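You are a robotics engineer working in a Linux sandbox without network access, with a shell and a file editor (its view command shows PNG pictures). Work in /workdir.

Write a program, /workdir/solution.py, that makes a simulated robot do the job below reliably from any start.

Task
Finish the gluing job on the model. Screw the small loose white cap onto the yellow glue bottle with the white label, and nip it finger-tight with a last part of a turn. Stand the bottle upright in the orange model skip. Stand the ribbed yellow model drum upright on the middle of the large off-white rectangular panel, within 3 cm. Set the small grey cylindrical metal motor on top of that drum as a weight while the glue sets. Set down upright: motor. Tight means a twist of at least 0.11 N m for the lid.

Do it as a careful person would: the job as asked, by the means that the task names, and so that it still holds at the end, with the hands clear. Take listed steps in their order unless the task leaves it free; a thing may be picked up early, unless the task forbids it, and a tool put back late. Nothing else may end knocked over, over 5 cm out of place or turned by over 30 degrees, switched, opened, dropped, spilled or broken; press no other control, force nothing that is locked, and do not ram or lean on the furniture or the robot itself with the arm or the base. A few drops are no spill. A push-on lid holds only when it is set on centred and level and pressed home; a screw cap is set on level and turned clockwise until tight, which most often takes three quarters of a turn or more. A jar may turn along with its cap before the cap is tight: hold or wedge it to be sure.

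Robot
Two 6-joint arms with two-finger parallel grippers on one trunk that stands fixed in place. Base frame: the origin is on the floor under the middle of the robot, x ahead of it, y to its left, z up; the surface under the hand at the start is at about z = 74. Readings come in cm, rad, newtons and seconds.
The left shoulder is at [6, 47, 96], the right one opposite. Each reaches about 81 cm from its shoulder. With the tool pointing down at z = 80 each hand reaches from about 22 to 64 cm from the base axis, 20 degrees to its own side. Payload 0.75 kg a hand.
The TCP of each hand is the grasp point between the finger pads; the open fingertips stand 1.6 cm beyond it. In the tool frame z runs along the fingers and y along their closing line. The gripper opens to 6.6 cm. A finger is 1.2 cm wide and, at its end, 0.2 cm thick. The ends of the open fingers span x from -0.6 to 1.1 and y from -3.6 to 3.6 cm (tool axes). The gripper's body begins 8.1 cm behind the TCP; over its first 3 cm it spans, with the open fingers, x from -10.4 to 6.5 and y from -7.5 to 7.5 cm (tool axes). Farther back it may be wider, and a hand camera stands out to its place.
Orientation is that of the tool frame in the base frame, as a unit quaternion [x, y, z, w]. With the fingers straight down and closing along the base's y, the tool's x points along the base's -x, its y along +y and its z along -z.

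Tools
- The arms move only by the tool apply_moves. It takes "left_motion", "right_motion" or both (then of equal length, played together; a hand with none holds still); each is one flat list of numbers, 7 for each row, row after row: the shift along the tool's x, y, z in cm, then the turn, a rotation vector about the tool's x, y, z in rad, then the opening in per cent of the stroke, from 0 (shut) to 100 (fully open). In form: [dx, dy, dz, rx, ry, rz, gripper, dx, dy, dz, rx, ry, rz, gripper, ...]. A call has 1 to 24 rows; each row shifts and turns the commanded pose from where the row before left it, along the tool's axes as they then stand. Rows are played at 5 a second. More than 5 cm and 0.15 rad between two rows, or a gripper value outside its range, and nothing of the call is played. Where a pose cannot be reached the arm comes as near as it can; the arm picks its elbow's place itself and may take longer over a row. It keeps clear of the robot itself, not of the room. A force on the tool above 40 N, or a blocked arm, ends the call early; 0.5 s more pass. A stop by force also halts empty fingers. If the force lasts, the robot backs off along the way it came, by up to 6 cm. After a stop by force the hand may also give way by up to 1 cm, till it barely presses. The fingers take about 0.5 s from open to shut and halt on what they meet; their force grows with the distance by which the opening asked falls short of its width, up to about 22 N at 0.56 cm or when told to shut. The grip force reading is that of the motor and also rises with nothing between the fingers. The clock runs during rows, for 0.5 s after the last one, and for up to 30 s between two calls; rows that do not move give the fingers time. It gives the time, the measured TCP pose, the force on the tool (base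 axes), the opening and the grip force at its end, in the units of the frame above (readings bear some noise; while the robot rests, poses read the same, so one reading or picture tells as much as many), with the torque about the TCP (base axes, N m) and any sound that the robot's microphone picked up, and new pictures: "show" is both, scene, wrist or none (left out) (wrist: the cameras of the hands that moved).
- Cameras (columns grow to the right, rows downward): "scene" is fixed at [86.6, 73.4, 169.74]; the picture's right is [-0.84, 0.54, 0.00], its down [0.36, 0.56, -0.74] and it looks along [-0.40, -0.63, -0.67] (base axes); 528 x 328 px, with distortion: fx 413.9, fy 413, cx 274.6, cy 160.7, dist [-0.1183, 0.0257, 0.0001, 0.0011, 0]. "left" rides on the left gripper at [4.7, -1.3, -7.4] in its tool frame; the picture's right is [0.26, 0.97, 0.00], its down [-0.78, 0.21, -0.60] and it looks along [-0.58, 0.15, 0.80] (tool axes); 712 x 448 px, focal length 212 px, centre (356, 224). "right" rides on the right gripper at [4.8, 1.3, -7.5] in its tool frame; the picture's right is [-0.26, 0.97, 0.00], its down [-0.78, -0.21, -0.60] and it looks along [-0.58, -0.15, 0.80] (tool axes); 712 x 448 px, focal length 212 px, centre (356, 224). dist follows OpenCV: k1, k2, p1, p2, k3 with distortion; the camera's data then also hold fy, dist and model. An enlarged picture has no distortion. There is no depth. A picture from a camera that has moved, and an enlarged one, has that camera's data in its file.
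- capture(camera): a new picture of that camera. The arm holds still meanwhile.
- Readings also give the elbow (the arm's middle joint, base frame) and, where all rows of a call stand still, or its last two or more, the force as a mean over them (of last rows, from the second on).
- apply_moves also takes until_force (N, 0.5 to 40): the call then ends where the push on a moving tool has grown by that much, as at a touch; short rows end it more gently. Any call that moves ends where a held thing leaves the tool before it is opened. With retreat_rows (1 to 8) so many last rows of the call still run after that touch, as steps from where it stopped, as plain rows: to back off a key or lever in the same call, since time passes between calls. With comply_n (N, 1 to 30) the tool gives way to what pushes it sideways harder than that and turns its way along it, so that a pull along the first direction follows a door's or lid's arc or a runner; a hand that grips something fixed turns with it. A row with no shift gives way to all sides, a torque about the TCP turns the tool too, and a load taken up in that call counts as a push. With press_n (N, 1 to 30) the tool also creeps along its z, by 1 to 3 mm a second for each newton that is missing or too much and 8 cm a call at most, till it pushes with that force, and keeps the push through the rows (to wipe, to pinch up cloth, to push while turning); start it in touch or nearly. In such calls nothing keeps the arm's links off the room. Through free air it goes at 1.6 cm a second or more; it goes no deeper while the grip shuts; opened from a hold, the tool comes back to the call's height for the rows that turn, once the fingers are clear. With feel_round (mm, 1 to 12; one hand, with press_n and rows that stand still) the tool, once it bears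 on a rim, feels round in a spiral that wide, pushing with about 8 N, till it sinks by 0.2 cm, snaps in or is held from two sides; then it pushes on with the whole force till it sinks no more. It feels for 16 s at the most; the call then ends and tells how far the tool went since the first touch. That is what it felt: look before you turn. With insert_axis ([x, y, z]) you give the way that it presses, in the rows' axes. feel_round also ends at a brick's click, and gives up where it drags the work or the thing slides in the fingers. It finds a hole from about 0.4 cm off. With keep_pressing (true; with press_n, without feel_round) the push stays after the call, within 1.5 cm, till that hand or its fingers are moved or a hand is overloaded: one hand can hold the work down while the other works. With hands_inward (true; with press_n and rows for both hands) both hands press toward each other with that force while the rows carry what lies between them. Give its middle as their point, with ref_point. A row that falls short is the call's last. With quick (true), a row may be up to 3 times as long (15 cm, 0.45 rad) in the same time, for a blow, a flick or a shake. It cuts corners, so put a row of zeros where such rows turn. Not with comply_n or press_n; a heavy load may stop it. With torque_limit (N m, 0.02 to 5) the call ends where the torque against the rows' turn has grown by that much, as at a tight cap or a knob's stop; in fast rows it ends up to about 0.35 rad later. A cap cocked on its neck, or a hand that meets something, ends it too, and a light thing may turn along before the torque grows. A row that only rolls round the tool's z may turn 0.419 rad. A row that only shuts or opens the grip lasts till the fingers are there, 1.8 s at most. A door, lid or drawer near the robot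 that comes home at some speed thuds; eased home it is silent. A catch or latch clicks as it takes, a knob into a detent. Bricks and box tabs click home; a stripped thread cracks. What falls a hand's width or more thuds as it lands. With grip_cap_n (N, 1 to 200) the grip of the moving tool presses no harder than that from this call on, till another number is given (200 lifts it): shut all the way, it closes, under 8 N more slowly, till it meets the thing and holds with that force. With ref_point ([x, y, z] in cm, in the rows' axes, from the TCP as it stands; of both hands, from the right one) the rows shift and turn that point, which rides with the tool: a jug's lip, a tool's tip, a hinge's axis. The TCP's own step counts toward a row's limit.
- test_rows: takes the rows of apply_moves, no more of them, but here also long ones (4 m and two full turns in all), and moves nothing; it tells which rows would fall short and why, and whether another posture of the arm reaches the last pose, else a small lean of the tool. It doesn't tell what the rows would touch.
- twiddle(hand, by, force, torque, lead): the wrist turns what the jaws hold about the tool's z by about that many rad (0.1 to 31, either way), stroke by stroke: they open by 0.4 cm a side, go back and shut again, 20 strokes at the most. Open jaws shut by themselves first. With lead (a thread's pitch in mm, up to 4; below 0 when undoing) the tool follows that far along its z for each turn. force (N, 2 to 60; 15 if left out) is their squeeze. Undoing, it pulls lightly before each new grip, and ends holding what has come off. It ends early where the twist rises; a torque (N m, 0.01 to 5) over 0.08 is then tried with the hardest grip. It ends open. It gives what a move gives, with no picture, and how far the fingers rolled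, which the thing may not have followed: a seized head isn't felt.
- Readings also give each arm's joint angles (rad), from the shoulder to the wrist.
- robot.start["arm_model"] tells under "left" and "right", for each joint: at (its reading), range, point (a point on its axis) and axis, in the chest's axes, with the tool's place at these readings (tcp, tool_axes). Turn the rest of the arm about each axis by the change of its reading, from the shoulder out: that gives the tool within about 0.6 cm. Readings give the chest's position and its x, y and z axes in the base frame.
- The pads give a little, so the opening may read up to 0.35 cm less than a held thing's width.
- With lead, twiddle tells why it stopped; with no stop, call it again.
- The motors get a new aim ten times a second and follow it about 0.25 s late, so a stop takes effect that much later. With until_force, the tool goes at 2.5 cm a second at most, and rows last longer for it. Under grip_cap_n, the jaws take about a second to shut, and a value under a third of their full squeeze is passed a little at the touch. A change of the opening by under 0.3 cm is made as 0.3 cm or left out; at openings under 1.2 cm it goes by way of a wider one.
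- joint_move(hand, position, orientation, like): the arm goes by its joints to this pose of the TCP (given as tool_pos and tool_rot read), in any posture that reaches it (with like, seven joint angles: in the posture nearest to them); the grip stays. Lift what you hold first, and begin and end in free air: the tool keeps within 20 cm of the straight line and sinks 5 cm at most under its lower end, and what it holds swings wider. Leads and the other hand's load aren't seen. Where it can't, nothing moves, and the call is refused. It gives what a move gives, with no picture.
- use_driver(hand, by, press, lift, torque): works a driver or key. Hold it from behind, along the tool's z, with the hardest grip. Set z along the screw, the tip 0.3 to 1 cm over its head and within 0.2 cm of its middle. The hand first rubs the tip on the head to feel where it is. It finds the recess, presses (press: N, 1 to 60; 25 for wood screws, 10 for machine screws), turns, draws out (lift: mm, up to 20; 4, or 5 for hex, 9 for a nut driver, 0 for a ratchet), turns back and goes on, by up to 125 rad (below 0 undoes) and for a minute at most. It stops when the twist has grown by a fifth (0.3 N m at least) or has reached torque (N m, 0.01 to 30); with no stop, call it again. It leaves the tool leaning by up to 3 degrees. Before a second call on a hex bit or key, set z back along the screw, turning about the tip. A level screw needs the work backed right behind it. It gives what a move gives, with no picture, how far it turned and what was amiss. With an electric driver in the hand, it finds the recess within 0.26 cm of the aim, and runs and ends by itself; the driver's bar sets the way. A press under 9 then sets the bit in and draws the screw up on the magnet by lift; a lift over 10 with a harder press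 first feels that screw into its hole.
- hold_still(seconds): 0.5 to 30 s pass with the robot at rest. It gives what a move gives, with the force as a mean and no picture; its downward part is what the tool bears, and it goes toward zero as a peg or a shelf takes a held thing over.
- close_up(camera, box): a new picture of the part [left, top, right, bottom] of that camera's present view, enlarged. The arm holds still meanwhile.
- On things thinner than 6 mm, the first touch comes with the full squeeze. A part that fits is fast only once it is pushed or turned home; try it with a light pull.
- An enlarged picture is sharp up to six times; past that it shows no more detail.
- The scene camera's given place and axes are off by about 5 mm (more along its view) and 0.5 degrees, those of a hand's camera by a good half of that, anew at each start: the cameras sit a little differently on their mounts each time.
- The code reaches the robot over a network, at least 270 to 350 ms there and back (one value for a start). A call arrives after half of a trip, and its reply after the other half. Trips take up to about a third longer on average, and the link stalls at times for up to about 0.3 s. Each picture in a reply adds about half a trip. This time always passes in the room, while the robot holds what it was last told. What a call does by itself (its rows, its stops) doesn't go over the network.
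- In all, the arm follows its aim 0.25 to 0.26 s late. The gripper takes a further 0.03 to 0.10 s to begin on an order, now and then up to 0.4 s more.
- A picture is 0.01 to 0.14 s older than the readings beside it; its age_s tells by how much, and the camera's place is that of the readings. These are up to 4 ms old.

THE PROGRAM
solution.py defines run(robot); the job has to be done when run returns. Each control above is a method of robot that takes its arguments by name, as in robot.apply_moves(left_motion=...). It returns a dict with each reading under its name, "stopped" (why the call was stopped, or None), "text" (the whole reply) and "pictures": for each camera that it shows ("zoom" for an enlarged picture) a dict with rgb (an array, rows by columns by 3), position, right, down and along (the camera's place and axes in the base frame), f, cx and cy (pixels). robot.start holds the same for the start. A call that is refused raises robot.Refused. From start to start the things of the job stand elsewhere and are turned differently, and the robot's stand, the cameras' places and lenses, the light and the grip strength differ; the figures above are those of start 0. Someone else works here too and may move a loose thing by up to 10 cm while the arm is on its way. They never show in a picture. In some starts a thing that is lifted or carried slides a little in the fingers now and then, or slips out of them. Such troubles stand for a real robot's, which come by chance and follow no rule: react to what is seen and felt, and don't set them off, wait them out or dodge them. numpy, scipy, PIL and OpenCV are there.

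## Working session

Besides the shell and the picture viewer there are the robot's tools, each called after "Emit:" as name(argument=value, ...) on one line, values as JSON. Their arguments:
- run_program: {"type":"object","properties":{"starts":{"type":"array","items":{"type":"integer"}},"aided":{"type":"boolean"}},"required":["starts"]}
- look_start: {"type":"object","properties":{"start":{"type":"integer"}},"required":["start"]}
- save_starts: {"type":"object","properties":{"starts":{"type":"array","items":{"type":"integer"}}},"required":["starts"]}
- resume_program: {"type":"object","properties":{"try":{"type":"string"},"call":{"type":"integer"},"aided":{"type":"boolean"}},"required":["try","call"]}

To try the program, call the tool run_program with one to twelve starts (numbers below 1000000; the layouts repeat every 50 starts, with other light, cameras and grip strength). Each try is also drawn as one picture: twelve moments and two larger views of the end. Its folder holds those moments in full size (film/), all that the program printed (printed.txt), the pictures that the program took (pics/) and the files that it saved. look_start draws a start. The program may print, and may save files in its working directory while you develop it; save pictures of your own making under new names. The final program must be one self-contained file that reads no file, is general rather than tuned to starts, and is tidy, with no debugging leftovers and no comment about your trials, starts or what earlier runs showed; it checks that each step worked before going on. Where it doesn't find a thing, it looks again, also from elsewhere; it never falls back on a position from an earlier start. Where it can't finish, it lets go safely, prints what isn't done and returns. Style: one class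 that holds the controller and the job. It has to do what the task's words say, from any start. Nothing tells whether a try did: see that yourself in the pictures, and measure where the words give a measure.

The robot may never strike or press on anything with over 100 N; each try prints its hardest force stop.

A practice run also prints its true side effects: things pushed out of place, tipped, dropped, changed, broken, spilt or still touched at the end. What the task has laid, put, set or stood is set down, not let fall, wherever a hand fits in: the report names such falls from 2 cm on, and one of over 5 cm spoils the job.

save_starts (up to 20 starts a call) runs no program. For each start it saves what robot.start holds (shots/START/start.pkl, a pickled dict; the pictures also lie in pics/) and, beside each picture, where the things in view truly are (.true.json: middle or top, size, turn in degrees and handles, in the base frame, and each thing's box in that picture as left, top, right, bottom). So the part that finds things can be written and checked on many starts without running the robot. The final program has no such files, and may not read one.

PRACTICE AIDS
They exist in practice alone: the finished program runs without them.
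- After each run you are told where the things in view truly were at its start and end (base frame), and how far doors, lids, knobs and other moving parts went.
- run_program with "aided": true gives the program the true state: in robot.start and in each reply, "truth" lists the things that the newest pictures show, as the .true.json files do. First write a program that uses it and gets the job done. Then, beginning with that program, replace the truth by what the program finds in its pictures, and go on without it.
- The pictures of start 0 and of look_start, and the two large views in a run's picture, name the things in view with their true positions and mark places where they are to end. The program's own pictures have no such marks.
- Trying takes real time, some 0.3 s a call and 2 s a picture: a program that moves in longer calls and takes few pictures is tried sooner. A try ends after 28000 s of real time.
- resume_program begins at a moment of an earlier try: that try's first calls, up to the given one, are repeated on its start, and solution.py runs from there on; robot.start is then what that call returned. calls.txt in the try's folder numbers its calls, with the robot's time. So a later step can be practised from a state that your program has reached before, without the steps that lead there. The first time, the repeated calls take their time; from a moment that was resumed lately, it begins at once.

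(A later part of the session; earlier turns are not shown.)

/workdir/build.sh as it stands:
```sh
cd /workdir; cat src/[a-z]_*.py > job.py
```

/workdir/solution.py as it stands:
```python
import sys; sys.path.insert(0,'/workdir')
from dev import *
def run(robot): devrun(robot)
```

Emit:
run_program(starts=[226,227,228,229,230,231,232,233,234,235], aided=true)

```text
start 226: the program ran to its end; ended at 453 s after 259 calls; force stops 0; side effects: none; picture: runs/078_start226/film.png
truly, at the start (base frame, cm): glue bottle middle [45.8, -9.2, 78.9], turned 0.0 degrees; model skip middle [63.0, -24.5, 76.3], turned 0.0 degrees; yellow model drum middle [39.1, -30.6, 77.1], turned -164.0 degrees; spare floor panel middle [50.0, 15.6, 74.4], turned 75.0 degrees; drive motor middle [37.4, 4.8, 76.8], turned -140.0 degrees; model timber middle [68.5, -38.8, 74.7], turned -85.0 degrees; lid middle [54.0, -3.0, 74.8], turned -90.0 degrees; spare wheel middle [62.0, -49.5, 75.1], turned -90.0 degrees; model timber middle [71.0, -32.5, 74.7], turned -104.0 degrees; model timber middle [70.0, -41.0, 74.7], turned -86.0 degrees; cup of nuts middle [75.5, -23.5, 77.0], turned -90.0 degrees; stray screw middle [58.0, 10.5, 74.2], turned -35.0 degrees; yellow duster middle [72.3, -9.4, 74.0], its own corners [[62.3, 1.0, 74.1], [61.7, -18.8, 74.1], [81.6, -19.4, 74.2], [82.2, 0.3, 74.1]], 100% lying open
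truly, at the end (base frame, cm): glue bottle middle [63.3, -24.5, 79.3], turned -24.0 degrees; model skip middle [63.0, -24.5, 76.3], turned 0.0 degrees; yellow model drum middle [50.3, 15.5, 77.9], turned -112.0 degrees; spare floor panel middle [50.0, 15.6, 74.4], turned 75.0 degrees; drive motor middle [50.5, 15.4, 83.9], turned -122.0 degrees; near cab door middle [32.5, -79.5, 89.9], turned to 0.0 degrees (shut 0.0, open 80.0); stray screw middle [58.2, -30.7, 74.2], turned -106.0 degrees; lid middle [63.3, -24.5, 83.7], turned -82.0 degrees
truly, parts that move: near cab door turns from 0 (shut) to 80 (open) degrees: 0 at the start, 0 to 0 on the way, 0 at the end; drill switch turns from 0 (shut) to 24 (open) degrees: -0 at the start, -0 to -0 on the way, -0 at the end
bottle r l0 c0.3 [ 45. -10.]>[ 38. -14.] | cap r l28 c2.1 [53. -3.]>[ 48. -20.] | set_cap_on@100 | tighten@128 cap-270 bottle1 T0.46 | bottle r l20 c1.1 [ 38. -14.]>[ 62. -25.] | drum r l0 c0.0 [ 38. -31.]>[36. -4.] | drum l l10 c0.8 [36. -4.]>[49. 15.] | motor l l0 c0.0 [37.  5.]>[50. 15.] | take_stock@259
open: []

start 227: the program ran to its end; ended at 483 s after 279 calls; force stops 0; side effects: none; picture: runs/078_start227/film.png
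truly, at the start (base frame, cm): glue bottle middle [49.6, -7.3, 78.9], turned -58.0 degrees; model skip middle [63.0, -19.5, 76.3], turned 0.0 degrees; yellow model drum middle [52.1, -17.0, 77.1], turned 143.0 degrees; spare floor panel middle [45.5, 12.8, 74.4], turned 168.0 degrees; drive motor middle [42.5, -10.3, 76.8], turned 16.0 degrees; lid middle [54.0, 2.0, 74.8], turned -90.0 degrees
truly, at the end (base frame, cm): glue bottle middle [63.3, -19.3, 79.3], turned -77.0 degrees; model skip middle [63.0, -19.5, 76.3], turned 0.0 degrees; yellow model drum middle [45.9, 12.7, 77.9], turned -170.0 degrees; spare floor panel middle [45.5, 12.8, 74.4], turned 168.0 degrees; drive motor middle [45.9, 12.9, 83.9], turned 35.0 degrees; near cab door middle [32.5, -74.5, 89.9], turned to 0.0 degrees (shut 0.0, open 80.0); stray screw middle [56.4, 34.3, 74.2], turned -111.0 degrees; far cab door middle [49.9, -74.5, 89.9], turned to 0.0 degrees (shut 0.0, open 80.0)
truly, parts that move: near cab door turns from 0 (shut) to 80 (open) degrees: 0 at the start, 0 to 0 on the way, 0 at the end; far cab door turns from 0 (shut) to 80 (open) degrees: 0 at the start, 0 to 0 on the way, 0 at the end
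bottle r l10 c0.9 [50. -8.]>[38. -4.] | cap r l42 c3.2 [54.  2.]>[ 38. -20.] | set_cap_on@111 | tighten@146 cap-283 bottle0 T0.56 | bottle r l28 c1.5 [38. -4.]>[ 63. -20.] | drum r l10 c0.5 [ 52. -17.]>[36.  2.] | drum l l0 c0.0 [36.  2.]>[46. 12.] | motor l l35 c2.2 [ 43. -11.]>[46. 12.] | take_stock@279
open: []

start 228: the program ran to its end; ended at 636 s after 344 calls; force stops 0; side effects: none; picture: runs/078_start228/film.png
truly, at the start (base frame, cm): glue bottle middle [46.9, -16.3, 78.9], turned 84.0 degrees; model skip middle [58.0, -19.5, 76.3], turned 0.0 degrees; yellow model drum middle [47.5, -22.7, 77.1], turned -81.0 degrees; spare floor panel middle [43.1, 19.4, 74.4], turned 66.0 degrees; drive motor middle [46.9, -4.1, 76.8], turned 121.0 degrees; lid middle [49.0, 2.0, 74.8], turned -90.0 degrees; stray screw middle [53.0, 15.5, 74.2], turned -35.0 degrees; model timber middle [63.5, -33.8, 74.7], turned -85.0 degrees; model timber middle [66.0, -27.5, 74.7], turned -104.0 degrees; spare wheel middle [57.0, -44.5, 75.1], turned -90.0 degrees; model timber middle [65.0, -36.0, 74.7], turned -86.0 degrees; cup of nuts middle [70.5, -18.5, 77.0], turned -90.0 degrees; paint brush middle [66.4, 9.1, 74.5], turned 5.0 degrees; yellow duster middle [67.3, -4.4, 74.0], its own corners [[57.3, 6.0, 74.1], [56.7, -13.8, 74.1], [76.6, -14.4, 74.2], [77.2, 5.3, 74.1]], 100% lying open
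truly, at the end (base frame, cm): glue bottle middle [57.9, -19.5, 79.3], turned 59.0 degrees; model skip middle [58.0, -19.5, 76.3], turned 0.0 degrees; yellow model drum middle [43.3, 19.2, 77.9], turned -23.0 degrees; spare floor panel middle [43.1, 19.4, 74.4], turned 66.0 degrees; drive motor middle [43.4, 19.3, 83.9], turned 138.0 degrees; near cab door middle [27.5, -74.5, 89.9], turned to 0.0 degrees (shut 0.0, open 80.0); stray screw middle [53.2, -25.7, 74.2], turned -106.0 degrees; spare wheel middle [57.0, -44.5, 75.1], turned -90.0 degrees; far cab door middle [44.9, -74.5, 89.9], turned to 0.0 degrees (shut 0.0, open 80.0); lid middle [57.9, -19.5, 83.7], turned 46.0 degrees; loading ramp middle [57.0, 47.7, 74.6], turned -90.0 degrees; truck front wheels middle [36.2, -76.5, 78.3], turned to -0.0 degrees (shut 0.0, open 360.0); green battery middle [58.0, -55.0, 75.0], turned -86.0 degrees
truly, parts that move: near cab door turns from 0 (shut) to 80 (open) degrees: 0 at the start, 0 to 0 on the way, 0 at the end; far cab door turns from 0 (shut) to 80 (open) degrees: 0 at the start, 0 to 0 on the way, 0 at the end; truck front wheels turns from 0 (shut) to 360 (open) degrees: -0 at the start, -0 to -0 on the way, -0 at the end
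bottle r l0 c0.6 [ 47. -16.]>[40. -4.] | cap l l28 c2.3 [49.  2.]>[ 32. -12.] | !! pick_up @58: the left hand does not get to the cap | take_stock@80 | bottle r l0 c0.1 [40. -4.]>[30.  0.] | cap l l20 c1.6 [49.  2.]>[32. 10.] | set_cap_on@174 | tighten@212 cap-339 bottle-1 T0.61 | bottle r l10 c0.6 [30. -0.]>[ 58. -19.] | drum r l0 c0.0 [ 47. -23.]>[30. -2.] | drum l l0 c0.2 [30. -2.]>[43. 20.] | motor l l10 c0.5 [40.  2.]>[43. 20.] | take_stock@344
open: []

start 229: the program ran to its end; ended at 433 s after 245 calls; force stops 0; side effects: none; picture: runs/078_start229/film.png
truly, at the start (base frame, cm): glue bottle middle [45.3, -10.8, 78.9], turned -131.0 degrees; model skip middle [58.0, -19.5, 76.3], turned 0.0 degrees; yellow model drum middle [31.3, -13.0, 77.1], turned 116.0 degrees; spare floor panel middle [36.0, 15.5, 74.4], turned 31.0 degrees; drive motor middle [37.3, -2.7, 76.8], turned -173.0 degrees; lid middle [49.0, 2.0, 74.8], turned -90.0 degrees
truly, at the end (base frame, cm): glue bottle middle [57.9, -19.4, 79.3], turned -144.0 degrees; model skip middle [58.0, -19.5, 76.3], turned 0.0 degrees; yellow model drum middle [36.2, 15.2, 77.9], turned 149.0 degrees; spare floor panel middle [36.0, 15.5, 74.4], turned 31.0 degrees; drive motor middle [36.2, 15.2, 83.9], turned -161.0 degrees; near cab door middle [27.5, -74.5, 89.9], turned to 0.0 degrees (shut 0.0, open 80.0); stray screw middle [54.1, -38.1, 74.2], turned 20.0 degrees; far cab door middle [44.9, -74.5, 89.9], turned to 0.0 degrees (shut 0.0, open 80.0); spare wheel middle [57.0, -44.5, 75.1], turned -90.0 degrees; stray screw middle [53.2, -25.7, 74.2], turned -106.0 degrees; lid middle [57.9, -19.4, 83.7], turned -87.0 degrees; loading ramp middle [57.0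, 47.7, 74.6], turned -90.0 degrees; truck front wheels middle [36.2, -76.5, 78.3], turned to -0.0 degrees (shut 0.0, open 360.0); model truck middle [36.2, -95.7, 88.5], turned -90.0 degrees; green battery middle [58.0, -55.0, 75.0], turned -86.0 degrees
truly, parts that move: near cab door turns from 0 (shut) to 80 (open) degrees: 0 at the start, 0 to 0 on the way, 0 at the end; far cab door turns from 0 (shut) to 80 (open) degrees: 0 at the start, 0 to 0 on the way, 0 at the end; truck front wheels turns from 0 (shut) to 360 (open) degrees: -0 at the start, -0 to -0 on the way, -0 at the end
bottle r l0 c0.3 [ 46. -10.]>[32.  0.] | cap r l28 c2.1 [49.  2.]>[ 46. -10.] | set_cap_on@100 | tighten@135 cap-270 bottle0 T0.43 | bottle r l10 c1.3 [32.  0.]>[ 58. -19.] | drum l l28 c2.1 [ 32. -12.]>[36. 16.] | motor l l10 c0.9 [38. -2.]>[37. 16.] | take_stock@245
open: []

start 230: the program ran to its end; ended at 419 s after 250 calls; force stops 0; side effects: none; picture: runs/078_start230/film.png
truly, at the start (base frame, cm): glue bottle middle [51.0, -10.4, 78.9], turned -16.0 degrees; model skip middle [63.0, -19.5, 76.3], turned 0.0 degrees; yellow model drum middle [42.7, -10.0, 77.1], turned -168.0 degrees; spare floor panel middle [49.3, 15.8, 74.4], turned 77.0 degrees; drive motor middle [33.7, 7.2, 76.8], turned 178.0 degrees; lid middle [54.0, 2.0, 74.8], turned -90.0 degrees
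truly, at the end (base frame, cm): glue bottle middle [63.2, -19.6, 79.3], turned -43.0 degrees; model skip middle [63.0, -19.5, 76.3], turned 0.0 degrees; yellow model drum middle [49.6, 15.7, 77.9], turned -160.0 degrees; spare floor panel middle [49.3, 15.8, 74.4], turned 77.0 degrees; drive motor middle [49.6, 15.6, 83.9], turned -163.0 degrees; near cab door middle [32.5, -74.5, 89.9], turned to 0.0 degrees (shut 0.0, open 80.0); far cab door middle [49.9, -74.5, 89.9], turned to 0.0 degrees (shut 0.0, open 80.0)
truly, parts that move: near cab door turns from 0 (shut) to 80 (open) degrees: 0 at the start, 0 to 0 on the way, 0 at the end; far cab door turns from 0 (shut) to 80 (open) degrees: 0 at the start, 0 to 0 on the way, 0 at the end
bottle r l10 c0.6 [ 51. -11.]>[36.  0.] | cap l l35 c2.8 [54.  1.]>[36. 16.] | set_cap_on@110 | tighten@139 cap-271 bottle0 T0.46 | bottle r l28 c1.7 [36.  0.]>[ 62. -20.] | drum l l35 c2.8 [ 42. -11.]>[49. 15.] | motor l l0 c0.0 [33.  6.]>[49. 15.] | take_stock@250
open: []

start 231: the program ran to its end; ended at 457 s after 256 calls; force stops 0; side effects: none; picture: runs/078_start231/film.png
truly, at the start (base frame, cm): glue bottle middle [35.8, 4.0, 78.9], turned -101.0 degrees; model skip middle [53.0, -14.5, 76.3], turned 0.0 degrees; yellow model drum middle [45.3, -4.3, 77.1], turned 157.0 degrees; spare floor panel middle [35.6, 26.1, 74.4], turned -48.0 degrees; drive motor middle [34.8, -2.0, 76.8], turned 96.0 degrees; lid middle [44.0, 7.0, 74.8], turned -90.0 degrees; stray screw middle [46.4, 39.3, 74.2], turned -111.0 degrees; stray screw middle [48.2, -20.7, 74.2], turned -106.0 degrees; paint brush middle [61.4, 14.1, 74.5], turned 5.0 degrees; paint stirrer middle [64.1, 18.4, 74.4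], turned -10.0 degrees; yellow duster middle [62.3, 0.6, 74.0], its own corners [[52.3, 11.0, 74.1], [51.7, -8.8, 74.1], [71.6, -9.4, 74.2], [72.2, 10.3, 74.1]], 100% lying open; cup of nuts middle [65.5, -13.5, 77.0], turned -90.0 degrees; model timber middle [61.0, -22.5, 74.7], turned -104.0 degrees; mixing cup middle [72.0, 28.0, 77.0], turned -90.0 degrees; sanding block middle [68.0, 36.5, 75.3], turned -2.0 degrees; model timber middle [58.5, -28.8, 74.7], turned -85.0 degrees
truly, at the end (base frame, cm): glue bottle middle [53.0, -14.5, 79.3], turned -139.0 degrees; model skip middle [53.0, -14.5, 76.3], turned 0.0 degrees; yellow model drum middle [35.7, 26.2, 77.9], turned 114.0 degrees; spare floor panel middle [35.6, 26.1, 74.4], turned -48.0 degrees; drive motor middle [35.5, 26.1, 83.9], turned 116.0 degrees; near cab door middle [22.5, -69.5, 89.9], turned to 0.0 degrees (shut 0.0, open 80.0); far cab door middle [39.9, -69.5, 89.9], turned to 0.0 degrees (shut 0.0, open 80.0); spare wheel middle [52.0, -39.5, 75.1], turned -90.0 degrees; truck front wheels middle [31.2, -71.5, 78.3], turned to -0.0 degrees (shut 0.0, open 360.0); model truck middle [31.2, -90.7, 88.5], turned -90.0 degrees; loading ramp middle [52.0, 52.7, 74.6], turned -90.0 degrees; green battery middle [53.0, -50.0, 75.0], turned -86.0 degrees; stray screw middle [48.0, 20.5, 74.2], turned -35.0 degrees; stray screw middle [48.2, -20.7, 74.2], turned -106.0 degrees; lid middle [53.0, -14.5, 83.7], turned 106.0 degrees
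truly, parts that move: near cab door turns from 0 (shut) to 80 (open) degrees: 0 at the start, 0 to 0 on the way, 0 at the end; far cab door turns from 0 (shut) to 80 (open) degrees: 0 at the start, 0 to 0 on the way, 0 at the end; truck front wheels turns from 0 (shut) to 360 (open) degrees: -0 at the start, -0 to -0 on the way, -0 at the end
bottle l l0 c0.1 [36.  4.]>[28. 18.] | set_cap_on@85 | tighten@114 cap-269 bottle0 T0.49 | bottle r l35 c3.0 [28. 18.]>[ 53. -15.] | drum l l28 c2.5 [46. -4.]>[36. 26.] | motor l l10 c0.5 [35. -2.]>[36. 26.] | !! pick_up @189: the motor has been moved | take_stock@211 | motor l l20 c1.1 [42. -0.]>[36. 26.] | take_stock@256
open: []

start 232: the program ran to its end; ended at 437 s after 266 calls; force stops 0; side effects: none; picture: runs/078_start232/film.png
truly, at the start (base frame, cm): glue bottle middle [44.2, -7.8, 78.9], turned -9.0 degrees; model skip middle [58.0, -19.5, 76.3], turned 0.0 degrees; yellow model drum middle [27.6, -13.1, 77.1], turned 118.0 degrees; spare floor panel middle [33.3, 16.1, 74.4], turned -147.0 degrees; drive motor middle [33.0, 2.2, 76.8], turned 111.0 degrees; lid middle [49.0, 2.0, 74.8], turned -90.0 degrees
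truly, at the end (base frame, cm): glue bottle middle [57.9, -19.5, 79.3], turned -27.0 degrees; model skip middle [58.0, -19.5, 76.3], turned 0.0 degrees; yellow model drum middle [33.3, 15.4, 77.9], turned 124.0 degrees; spare floor panel middle [33.3, 16.1, 74.4], turned -147.0 degrees; drive motor middle [33.2, 15.3, 83.9], turned 120.0 degrees; near cab door middle [27.5, -74.5, 89.9], turned to 0.0 degrees (shut 0.0, open 80.0); spare wheel middle [57.0, -44.5, 75.1], turned -90.0 degrees; stray screw middle [53.2, -25.7, 74.2], turned -106.0 degrees; far cab door middle [44.9, -74.5, 89.9], turned to 0.0 degrees (shut 0.0, open 80.0); loading ramp middle [57.0, 47.7, 74.6], turned -90.0 degrees; lid middle [57.9, -19.5, 83.7], turned -110.0 degrees; truck front wheels middle [36.2, -76.5, 78.3], turned to -0.0 degrees (shut 0.0, open 360.0); green battery middle [58.0, -55.0, 75.0], turned -86.0 degrees; stray screw middle [53.0, 15.5, 74.2], turned -35.0 degrees
truly, parts that move: near cab door turns from 0 (shut) to 80 (open) degrees: 0 at the start, 0 to 0 on the way, 0 at the end; far cab door turns from 0 (shut) to 80 (open) degrees: 0 at the start, 0 to 0 on the way, 0 at the end; truck front wheels turns from 0 (shut) to 360 (open) degrees: -0 at the start, -0 to -0 on the way, -0 at the end
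bottle r l0 c0.0 [43. -8.]>[ 42. -16.] | cap r l28 c2.3 [48.  2.]>[ 46. -28.] | set_cap_on@103 | tighten@148 cap-339 bottle-1 T0.45 | bottle r l10 c0.6 [ 42. -16.]>[ 57. -20.] | drum l l28 c2.8 [ 27. -13.]>[32. 16.] | motor l l0 c0.0 [32.  2.]>[32. 15.] | take_stock@266
open: []

start 233: the program ran to its end; ended at 478 s after 269 calls; force stops 0; side effects: none; picture: runs/078_start233/film.png
truly, at the start (base frame, cm): glue bottle middle [47.6, -3.0, 78.9], turned 3.0 degrees; model skip middle [58.0, -14.5, 76.3], turned 0.0 degrees; yellow model drum middle [40.5, -14.5, 77.1], turned 112.0 degrees; spare floor panel middle [45.0, 22.3, 74.4], turned -92.0 degrees; drive motor middle [34.7, 13.8, 76.8], turned -103.0 degrees; lid middle [49.0, 7.0, 74.8], turned -90.0 degrees
truly, at the end (base frame, cm): glue bottle middle [57.8, -14.0, 79.3], turned -12.0 degrees; model skip middle [58.0, -14.5, 76.3], turned 0.0 degrees; yellow model drum middle [45.0, 22.3, 77.9], turned 162.0 degrees; spare floor panel middle [45.0, 22.3, 74.4], turned -92.0 degrees; drive motor middle [45.0, 22.2, 83.9], turned -85.0 degrees; near cab door middle [27.5, -69.5, 89.9], turned to 0.0 degrees (shut 0.0, open 80.0); far cab door middle [44.9, -69.5, 89.9], turned to 0.0 degrees (shut 0.0, open 80.0); stray screw middle [51.4, 39.3, 74.2], turned -111.0 degrees; truck front wheels middle [36.2, -71.5, 78.3], turned to -0.0 degrees (shut 0.0, open 360.0); stray screw middle [54.1, -33.1, 74.2], turned 20.0 degrees; model truck middle [36.2, -90.7, 88.5], turned -90.0 degrees; spare wheel middle [57.0, -39.5, 75.1], turned -90.0 degrees; green battery middle [58.0, -50.0, 75.0], turned -86.0 degrees; stray screw middle [53.0, 20.5, 74.2], turned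 -35.0 degrees; stray screw middle [53.2, -20.7, 74.2], turned -106.0 degrees; loading ramp middle [57.0, 52.7, 74.6], turned -90.0 degrees
truly, parts that move: near cab door turns from 0 (shut) to 80 (open) degrees: 0 at the start, 0 to 0 on the way, 0 at the end; truck front wheels turns from 0 (shut) to 360 (open) degrees: -0 at the start, -0 to -0 on the way, -0 at the end; far cab door turns from 0 (shut) to 80 (open) degrees: 0 at the start, 0 to 0 on the way, 0 at the end
bottle r l20 c1.0 [47. -3.]>[36.  6.] | cap l l10 c1.0 [49.  7.]>[30. 20.] | set_cap_on@104 | tighten@141 cap-271 bottle0 T0.45 | bottle r l20 c1.0 [36.  6.]>[ 57. -14.] | drum r l0 c0.0 [ 40. -14.]>[30.  0.] | drum l l0 c0.0 [30. -0.]>[45. 23.] | motor l l0 c0.0 [34. 14.]>[45. 23.] | take_stock@269
open: []

start 234: the program ran to its end; ended at 522 s after 300 calls; force stops 0; side effects: none; picture: runs/078_start234/film.png
truly, at the start (base frame, cm): glue bottle middle [51.7, -5.1, 78.9], turned -166.0 degrees; model skip middle [63.0, -14.5, 76.3], turned 0.0 degrees; yellow model drum middle [37.1, -20.7, 77.1], turned -166.0 degrees; spare floor panel middle [41.8, 20.1, 74.4], turned 79.0 degrees; drive motor middle [41.2, 1.7, 76.8], turned -23.0 degrees; lid middle [54.0, 7.0, 74.8], turned -90.0 degrees
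truly, at the end (base frame, cm): glue bottle middle [63.6, -14.3, 79.3], turned 167.0 degrees; model skip middle [63.0, -14.5, 76.3], turned 0.0 degrees; yellow model drum middle [42.1, 19.8, 77.9], turned -132.0 degrees; spare floor panel middle [41.8, 20.1, 74.4], turned 79.0 degrees; drive motor middle [42.0, 19.8, 83.9], turned -1.0 degrees; near cab door middle [32.5, -69.5, 89.9], turned to 0.0 degrees (shut 0.0, open 80.0); far cab door middle [49.9, -69.5, 89.9], turned to 0.0 degrees (shut 0.0, open 80.0); stray screw middle [56.4, 39.3, 74.2], turned -111.0 degrees; truck front wheels middle [41.2, -71.5, 78.3], turned to -0.0 degrees (shut 0.0, open 360.0); model truck middle [41.2, -90.7, 88.5], turned -90.0 degrees; stray screw middle [59.1, -33.1, 74.2], turned 20.0 degrees
truly, parts that move: near cab door turns from 0 (shut) to 80 (open) degrees: 0 at the start, 0 to 0 on the way, 0 at the end; truck front wheels turns from 0 (shut) to 360 (open) degrees: -0 at the start, -0 to -0 on the way, -0 at the end; far cab door turns from 0 (shut) to 80 (open) degrees: 0 at the start, 0 to 0 on the way, 0 at the end
bottle r l20 c1.6 [52. -5.]>[36.  6.] | cap l l20 c1.2 [54.  7.]>[52. 18.] | set_cap_on@102 | tighten@138 cap-339 bottle0 T0.45 | bottle r l28 c1.9 [36.  7.]>[ 63. -15.] | drum r l0 c0.0 [ 37. -21.]>[38. -6.] | drum l l20 c1.2 [38. -6.]>[42. 20.] | !! pick_up @207: the motor has been moved | take_stock@229 | drum l l20 c1.1 [38. -6.]>[42. 20.] | motor l l28 c1.5 [45. -5.]>[43. 20.] | take_stock@300
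open: []

start 235: the program ran to its end; ended at 424 s after 254 calls; force stops 0; side effects: none; picture: runs/078_start235/film.png
truly, at the start (base frame, cm): glue bottle middle [40.6, -7.8, 78.9], turned -14.0 degrees; model skip middle [63.0, -19.5, 76.3], turned 0.0 degrees; yellow model drum middle [52.1, -14.1, 77.1], turned -33.0 degrees; spare floor panel middle [37.3, 13.3, 74.4], turned -169.0 degrees; drive motor middle [34.5, -4.3, 76.8], turned -10.0 degrees; lid middle [54.0, 2.0, 74.8], turned -90.0 degrees
truly, at the end (base frame, cm): glue bottle middle [63.2, -19.6, 79.3], turned -17.0 degrees; model skip middle [63.0, -19.5, 76.3], turned 0.0 degrees; yellow model drum middle [37.6, 13.3, 77.9], turned -8.0 degrees; spare floor panel middle [37.3, 13.3, 74.4], turned -169.0 degrees; drive motor middle [37.6, 13.4, 83.9], turned 4.0 degrees; near cab door middle [32.5, -74.5, 89.9], turned to 0.0 degrees (shut 0.0, open 80.0); stray screw middle [59.1, -38.1, 74.2], turned 20.0 degrees
truly, parts that move: near cab door turns from 0 (shut) to 80 (open) degrees: 0 at the start, 0 to 0 on the way, 0 at the end; far cab door turns from 0 (shut) to 80 (open) degrees: 0 at the start, 0 to 0 on the way, 0 at the end
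bottle r l10 c0.8 [41. -8.]>[42. -2.] | cap r l35 c5.2 [54.  2.]>[ 42. -14.] | set_cap_on@94 | tighten@129 cap-270 bottle-8 T0.45 | bottle r l20 c1.5 [42. -2.]>[ 63. -19.] | drum r l35 c2.1 [ 53. -14.]>[37. 13.] | !! pick_up @168: the drum has been moved | take_stock@189 | drum r l35 c2.1 [51. -5.]>[37. 13.] | motor l l10 c1.0 [35. -4.]>[38. 13.] | take_stock@254
open: []
```

```bash
cd /workdir; cp -r src src_bak7; sh build.sh && cp job.py solution.py; python -m pyflakes solution.py 2>&1 | head; awk 'length>125{print FILENAME": "FNR": "length}' solution.py; python - <<'E'
import ast,re,collections
src=open('solution.py').read(); t=ast.parse(src)
names=[n.name for n in ast.walk(t) if isinstance(n,(ast.FunctionDef,ast.ClassDef))]
for n in t.body:
    if isinstance(n,ast.Assign):
        for x in n.targets:
            names+= [y.id for y in ast.walk(x) if isinstance(y,ast.Name)]
    if isinstance(n,(ast.Import,ast.ImportFrom)):
        names+=[a.asname or a.name for a in n.names]
for n in names:
    if len(re.findall(r'\b'+re.escape(n)+r'\b',src))<2: print('unused',n)
print([n.name for n in t.body if isinstance(n,ast.ClassDef)])
E
grep -nE "open\(|pickle|truth|imwrite|\.save|print\(|TODO|trial|debug" solution.py; wc -l solution.py; md5sum solution.py
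```

```text
python3.13: No module named pyflakes
unused __init__
['Setback', 'GluingJob']
1683:                print("Setback:", setback)
1699:        print("Not done:", "; ".join(words for words, _ in self.open_steps()) or "the last look at the finished work")
1703 solution.py
2a2855083d33b7d732e6601a861949e3  solution.py
```

Emit:
run_program(starts=[236,237,238,239])

```text
start 236: the program ran to its end; ended at 414 s after 242 calls; force stops 0; side effects: none; picture: runs/079_start236/film.png
truly, at the start (base frame, cm): glue bottle middle [43.0, -11.4, 78.9], turned 48.0 degrees; model skip middle [53.0, -19.5, 76.3], turned 0.0 degrees; yellow model drum middle [27.3, -2.6, 77.1], turned 173.0 degrees; spare floor panel middle [33.9, 15.4, 74.4], turned 111.0 degrees; drive motor middle [23.8, -9.8, 76.8], turned -145.0 degrees; lid middle [44.0, 2.0, 74.8], turned -90.0 degrees; stray screw middle [46.4, 34.3, 74.2], turned -111.0 degrees; paint brush middle [61.4, 9.1, 74.5], turned 5.0 degrees; stray screw middle [49.1, -38.1, 74.2], turned 20.0 degrees; paint stirrer middle [64.1, 13.4, 74.4], turned -10.0 degrees; model timber middle [61.0, -27.5, 74.7], turned -104.0 degrees; cup of nuts middle [65.5, -18.5, 77.0], turned -90.0 degrees; model timber middle [58.5, -33.8, 74.7], turned -85.0 degrees
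truly, at the end (base frame, cm): glue bottle middle [52.8, -19.5, 79.3], turned 35.0 degrees; model skip middle [53.0, -19.5, 76.3], turned 0.0 degrees; yellow model drum middle [34.1, 15.2, 77.9], turned -170.0 degrees; spare floor panel middle [33.9, 15.4, 74.4], turned 111.0 degrees; drive motor middle [34.1, 15.4, 83.9], turned -62.0 degrees; stray screw middle [46.4, 34.3, 74.2], turned -111.0 degrees; near cab door middle [22.5, -74.5, 89.9], turned to 0.0 degrees (shut 0.0, open 80.0); loading ramp middle [52.0, 47.7, 74.6], turned -90.0 degrees; stray screw middle [48.2, -25.7, 74.2], turned -106.0 degrees; spare wheel middle [52.0, -44.5, 75.1], turned -90.0 degrees; lid middle [52.8, -19.5, 83.7], turned -103.0 degrees; far cab door middle [39.9, -74.5, 89.9], turned to 0.0 degrees (shut 0.0, open 80.0); green battery middle [53.0, -55.0, 75.0], turned -86.0 degrees; stray screw middle [48.0, 15.5, 74.2], turned -35.0 degrees; model timber middle [58.5, -33.8, 74.7], turned -85.0 degrees; truck front wheels middle [31.2, -76.5, 78.3], turned to -0.0 degrees (shut 0.0, open 360.0)
truly, parts that move: near cab door turns from 0 (shut) to 80 (open) degrees: 0 at the start, 0 to 0 on the way, 0 at the end; far cab door turns from 0 (shut) to 80 (open) degrees: 0 at the start, 0 to 0 on the way, 0 at the end; truck front wheels turns from 0 (shut) to 360 (open) degrees: -0 at the start, -0 to -0 on the way, -0 at the end
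Setback: the drum has been moved

start 237: the program ran to its end; ended at 430 s after 239 calls; force stops 0; side effects: none; picture: runs/079_start237/film.png
truly, at the start (base frame, cm): glue bottle middle [36.5, -3.3, 78.9], turned 101.0 degrees; model skip middle [53.0, -14.5, 76.3], turned 0.0 degrees; yellow model drum middle [34.3, -22.1, 77.1], turned -85.0 degrees; spare floor panel middle [29.9, 17.9, 74.4], turned 64.0 degrees; drive motor middle [42.6, 11.9, 76.8], turned -43.0 degrees; lid middle [44.0, 7.0, 74.8], turned -90.0 degrees; stray screw middle [48.2, -20.7, 74.2], turned -106.0 degrees; paint brush middle [61.4, 14.1, 74.5], turned 5.0 degrees; yellow duster middle [62.3, 0.6, 74.0], its own corners [[52.3, 11.0, 74.1], [51.7, -8.8, 74.1], [71.6, -9.4, 74.2], [72.2, 10.3, 74.1]], 100% lying open; spare wheel middle [52.0, -39.5, 75.1], turned -90.0 degrees; paint stirrer middle [64.1, 18.4, 74.4], turned -10.0 degrees; model timber middle [58.5, -28.8, 74.7], turned -85.0 degrees; model timber middle [61.0, -22.5, 74.7], turned -104.0 degrees; model timber middle [60.0, -31.0, 74.7], turned -86.0 degrees; cup of nuts middle [65.5, -13.5, 77.0], turned -90.0 degrees
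truly, at the end (base frame, cm): glue bottle middle [53.2, -14.3, 79.3], turned 80.0 degrees; model skip middle [53.0, -14.5, 76.3], turned 0.0 degrees; yellow model drum middle [30.2, 17.7, 77.9], turned -23.0 degrees; spare floor panel middle [29.9, 17.9, 74.4], turned 64.0 degrees; drive motor middle [30.2, 17.7, 83.9], turned -49.0 degrees; near cab door middle [22.5, -69.5, 89.9], turned to 0.0 degrees (shut 0.0, open 80.0); stray screw middle [46.4, 39.3, 74.2], turned -111.0 degrees; far cab door middle [39.9, -69.5, 89.9], turned to 0.0 degrees (shut 0.0, open 80.0); spare wheel middle [52.0, -39.5, 75.1], turned -90.0 degrees; truck front wheels middle [31.2, -71.5, 78.3], turned to -0.0 degrees (shut 0.0, open 360.0); model truck middle [31.2, -90.7, 88.5], turned -90.0 degrees; loading ramp middle [52.0, 52.7, 74.6], turned -90.0 degrees; green battery middle [53.0, -50.0, 75.0], turned -86.0 degrees; stray screw middle [48.0, 20.5, 74.2], turned -35.0 degrees; stray screw middle [48.2, -20.7, 74.2], turned -106.0 degrees; lid middle [53.2, -14.3, 83.7], turned 67.0 degrees
truly, parts that move: far cab door turns from 0 (shut) to 80 (open) degrees: 0 at the start, 0 to 0 on the way, 0 at the end; truck front wheels turns from 0 (shut) to 360 (open) degrees: -0 at the start, -0 to -0 on the way, -0 at the end; near cab door turns from 0 (shut) to 80 (open) degrees: 0 at the start, 0 to 0 on the way, 0 at the end
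Setback: the drum has been moved

start 238: the program ran to its end; ended at 433 s after 248 calls; force stops 0; side effects: none; picture: runs/079_start238/film.png
truly, at the start (base frame, cm): glue bottle middle [47.9, -9.3, 78.9], turned -125.0 degrees; model skip middle [58.0, -19.5, 76.3], turned 0.0 degrees; yellow model drum middle [36.1, -3.1, 77.1], turned 0.0 degrees; spare floor panel middle [32.9, 20.6, 74.4], turned -163.0 degrees; drive motor middle [32.6, -11.1, 76.8], turned -34.0 degrees; lid middle [49.0, 2.0, 74.8], turned -90.0 degrees; stray screw middle [53.2, -25.7, 74.2], turned -106.0 degrees; paint brush middle [66.4, 9.1, 74.5], turned 5.0 degrees; paint stirrer middle [69.1, 13.4, 74.4], turned -10.0 degrees; yellow duster middle [67.3, -4.4, 74.0], its own corners [[57.3, 6.0, 74.1], [56.7, -13.8, 74.1], [76.6, -14.4, 74.2], [77.2, 5.3, 74.1]], 100% lying open
truly, at the end (base frame, cm): glue bottle middle [57.8, -19.4, 79.3], turned -138.0 degrees; model skip middle [58.0, -19.5, 76.3], turned 0.0 degrees; yellow model drum middle [33.2, 20.5, 77.9], turned 15.0 degrees; spare floor panel middle [32.9, 20.6, 74.4], turned -163.0 degrees; drive motor middle [33.2, 20.4, 83.9], turned -13.0 degrees; near cab door middle [27.5, -74.5, 89.9], turned to 0.0 degrees (shut 0.0, open 80.0); stray screw middle [51.4, 34.3, 74.2], turned -111.0 degrees; stray screw middle [53.2, -25.7, 74.2], turned -106.0 degrees; far cab door middle [44.9, -74.5, 89.9], turned to 0.0 degrees (shut 0.0, open 80.0); spare wheel middle [57.0, -44.5, 75.1], turned -90.0 degrees; loading ramp middle [57.0, 47.7, 74.6], turned -90.0 degrees; lid middle [57.8, -19.4, 83.7], turned -148.0 degrees; truck front wheels middle [36.2, -76.5, 78.3], turned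 to -0.0 degrees (shut 0.0, open 360.0)
truly, parts that move: near cab door turns from 0 (shut) to 80 (open) degrees: 0 at the start, 0 to 0 on the way, 0 at the end; far cab door turns from 0 (shut) to 80 (open) degrees: 0 at the start, 0 to 0 on the way, 0 at the end; truck front wheels turns from 0 (shut) to 360 (open) degrees: -0 at the start, -0 to -0 on the way, -0 at the end

start 239: the program ran to its end; ended at 513 s after 282 calls; force stops 0; side effects: none; picture: runs/079_start239/film.png
truly, at the start (base frame, cm): glue bottle middle [41.5, -6.7, 78.9], turned -96.0 degrees; model skip middle [58.0, -19.5, 76.3], turned 0.0 degrees; yellow model drum middle [44.3, -25.3, 77.1], turned 36.0 degrees; spare floor panel middle [39.7, 16.5, 74.4], turned -45.0 degrees; drive motor middle [27.7, -10.4, 76.8], turned 167.0 degrees; lid middle [49.0, 2.0, 74.8], turned -90.0 degrees; model timber middle [63.5, -33.8, 74.7], turned -85.0 degrees; paint brush middle [66.4, 9.1, 74.5], turned 5.0 degrees; model timber middle [66.0, -27.5, 74.7], turned -104.0 degrees; spare wheel middle [57.0, -44.5, 75.1], turned -90.0 degrees; yellow duster middle [67.3, -4.4, 74.0], its own corners [[57.3, 6.0, 74.1], [56.7, -13.8, 74.1], [76.6, -14.4, 74.2], [77.2, 5.3, 74.1]], 100% lying open; model timber middle [65.0, -36.0, 74.7], turned -86.0 degrees; cup of nuts middle [70.5, -18.5, 77.0], turned -90.0 degrees; paint stirrer middle [69.1, 13.4, 74.4], turned -10.0 degrees
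truly, at the end (base frame, cm): glue bottle middle [58.1, -19.3, 79.3], turned -115.0 degrees; model skip middle [58.0, -19.5, 76.3], turned 0.0 degrees; yellow model drum middle [39.8, 16.3, 77.9], turned 80.0 degrees; spare floor panel middle [39.7, 16.5, 74.4], turned -45.0 degrees; drive motor middle [39.7, 16.4, 83.9], turned -152.0 degrees; near cab door middle [27.5, -74.5, 89.9], turned to 0.0 degrees (shut 0.0, open 80.0); stray screw middle [51.4, 34.3, 74.2], turned -111.0 degrees; far cab door middle [44.9, -74.5, 89.9], turned to 0.0 degrees (shut 0.0, open 80.0); stray screw middle [53.2, -25.7, 74.2], turned -106.0 degrees; spare wheel middle [57.0, -44.5, 75.1], turned -90.0 degrees; loading ramp middle [57.0, 47.7, 74.6], turned -90.0 degrees; lid middle [58.1, -19.3, 83.7], turned -69.0 degrees; truck front wheels middle [36.2, -76.5, 78.3], turned to -0.0 degrees (shut 0.0, open 360.0)
truly, parts that move: near cab door turns from 0 (shut) to 80 (open) degrees: 0 at the start, 0 to 0 on the way, 0 at the end; far cab door turns from 0 (shut) to 80 (open) degrees: 0 at the start, 0 to 0 on the way, 0 at the end; truck front wheels turns from 0 (shut) to 360 (open) degrees: -0 at the start, -0 to -0 on the way, -0 at the end
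Setback: the drum is not where it was
```

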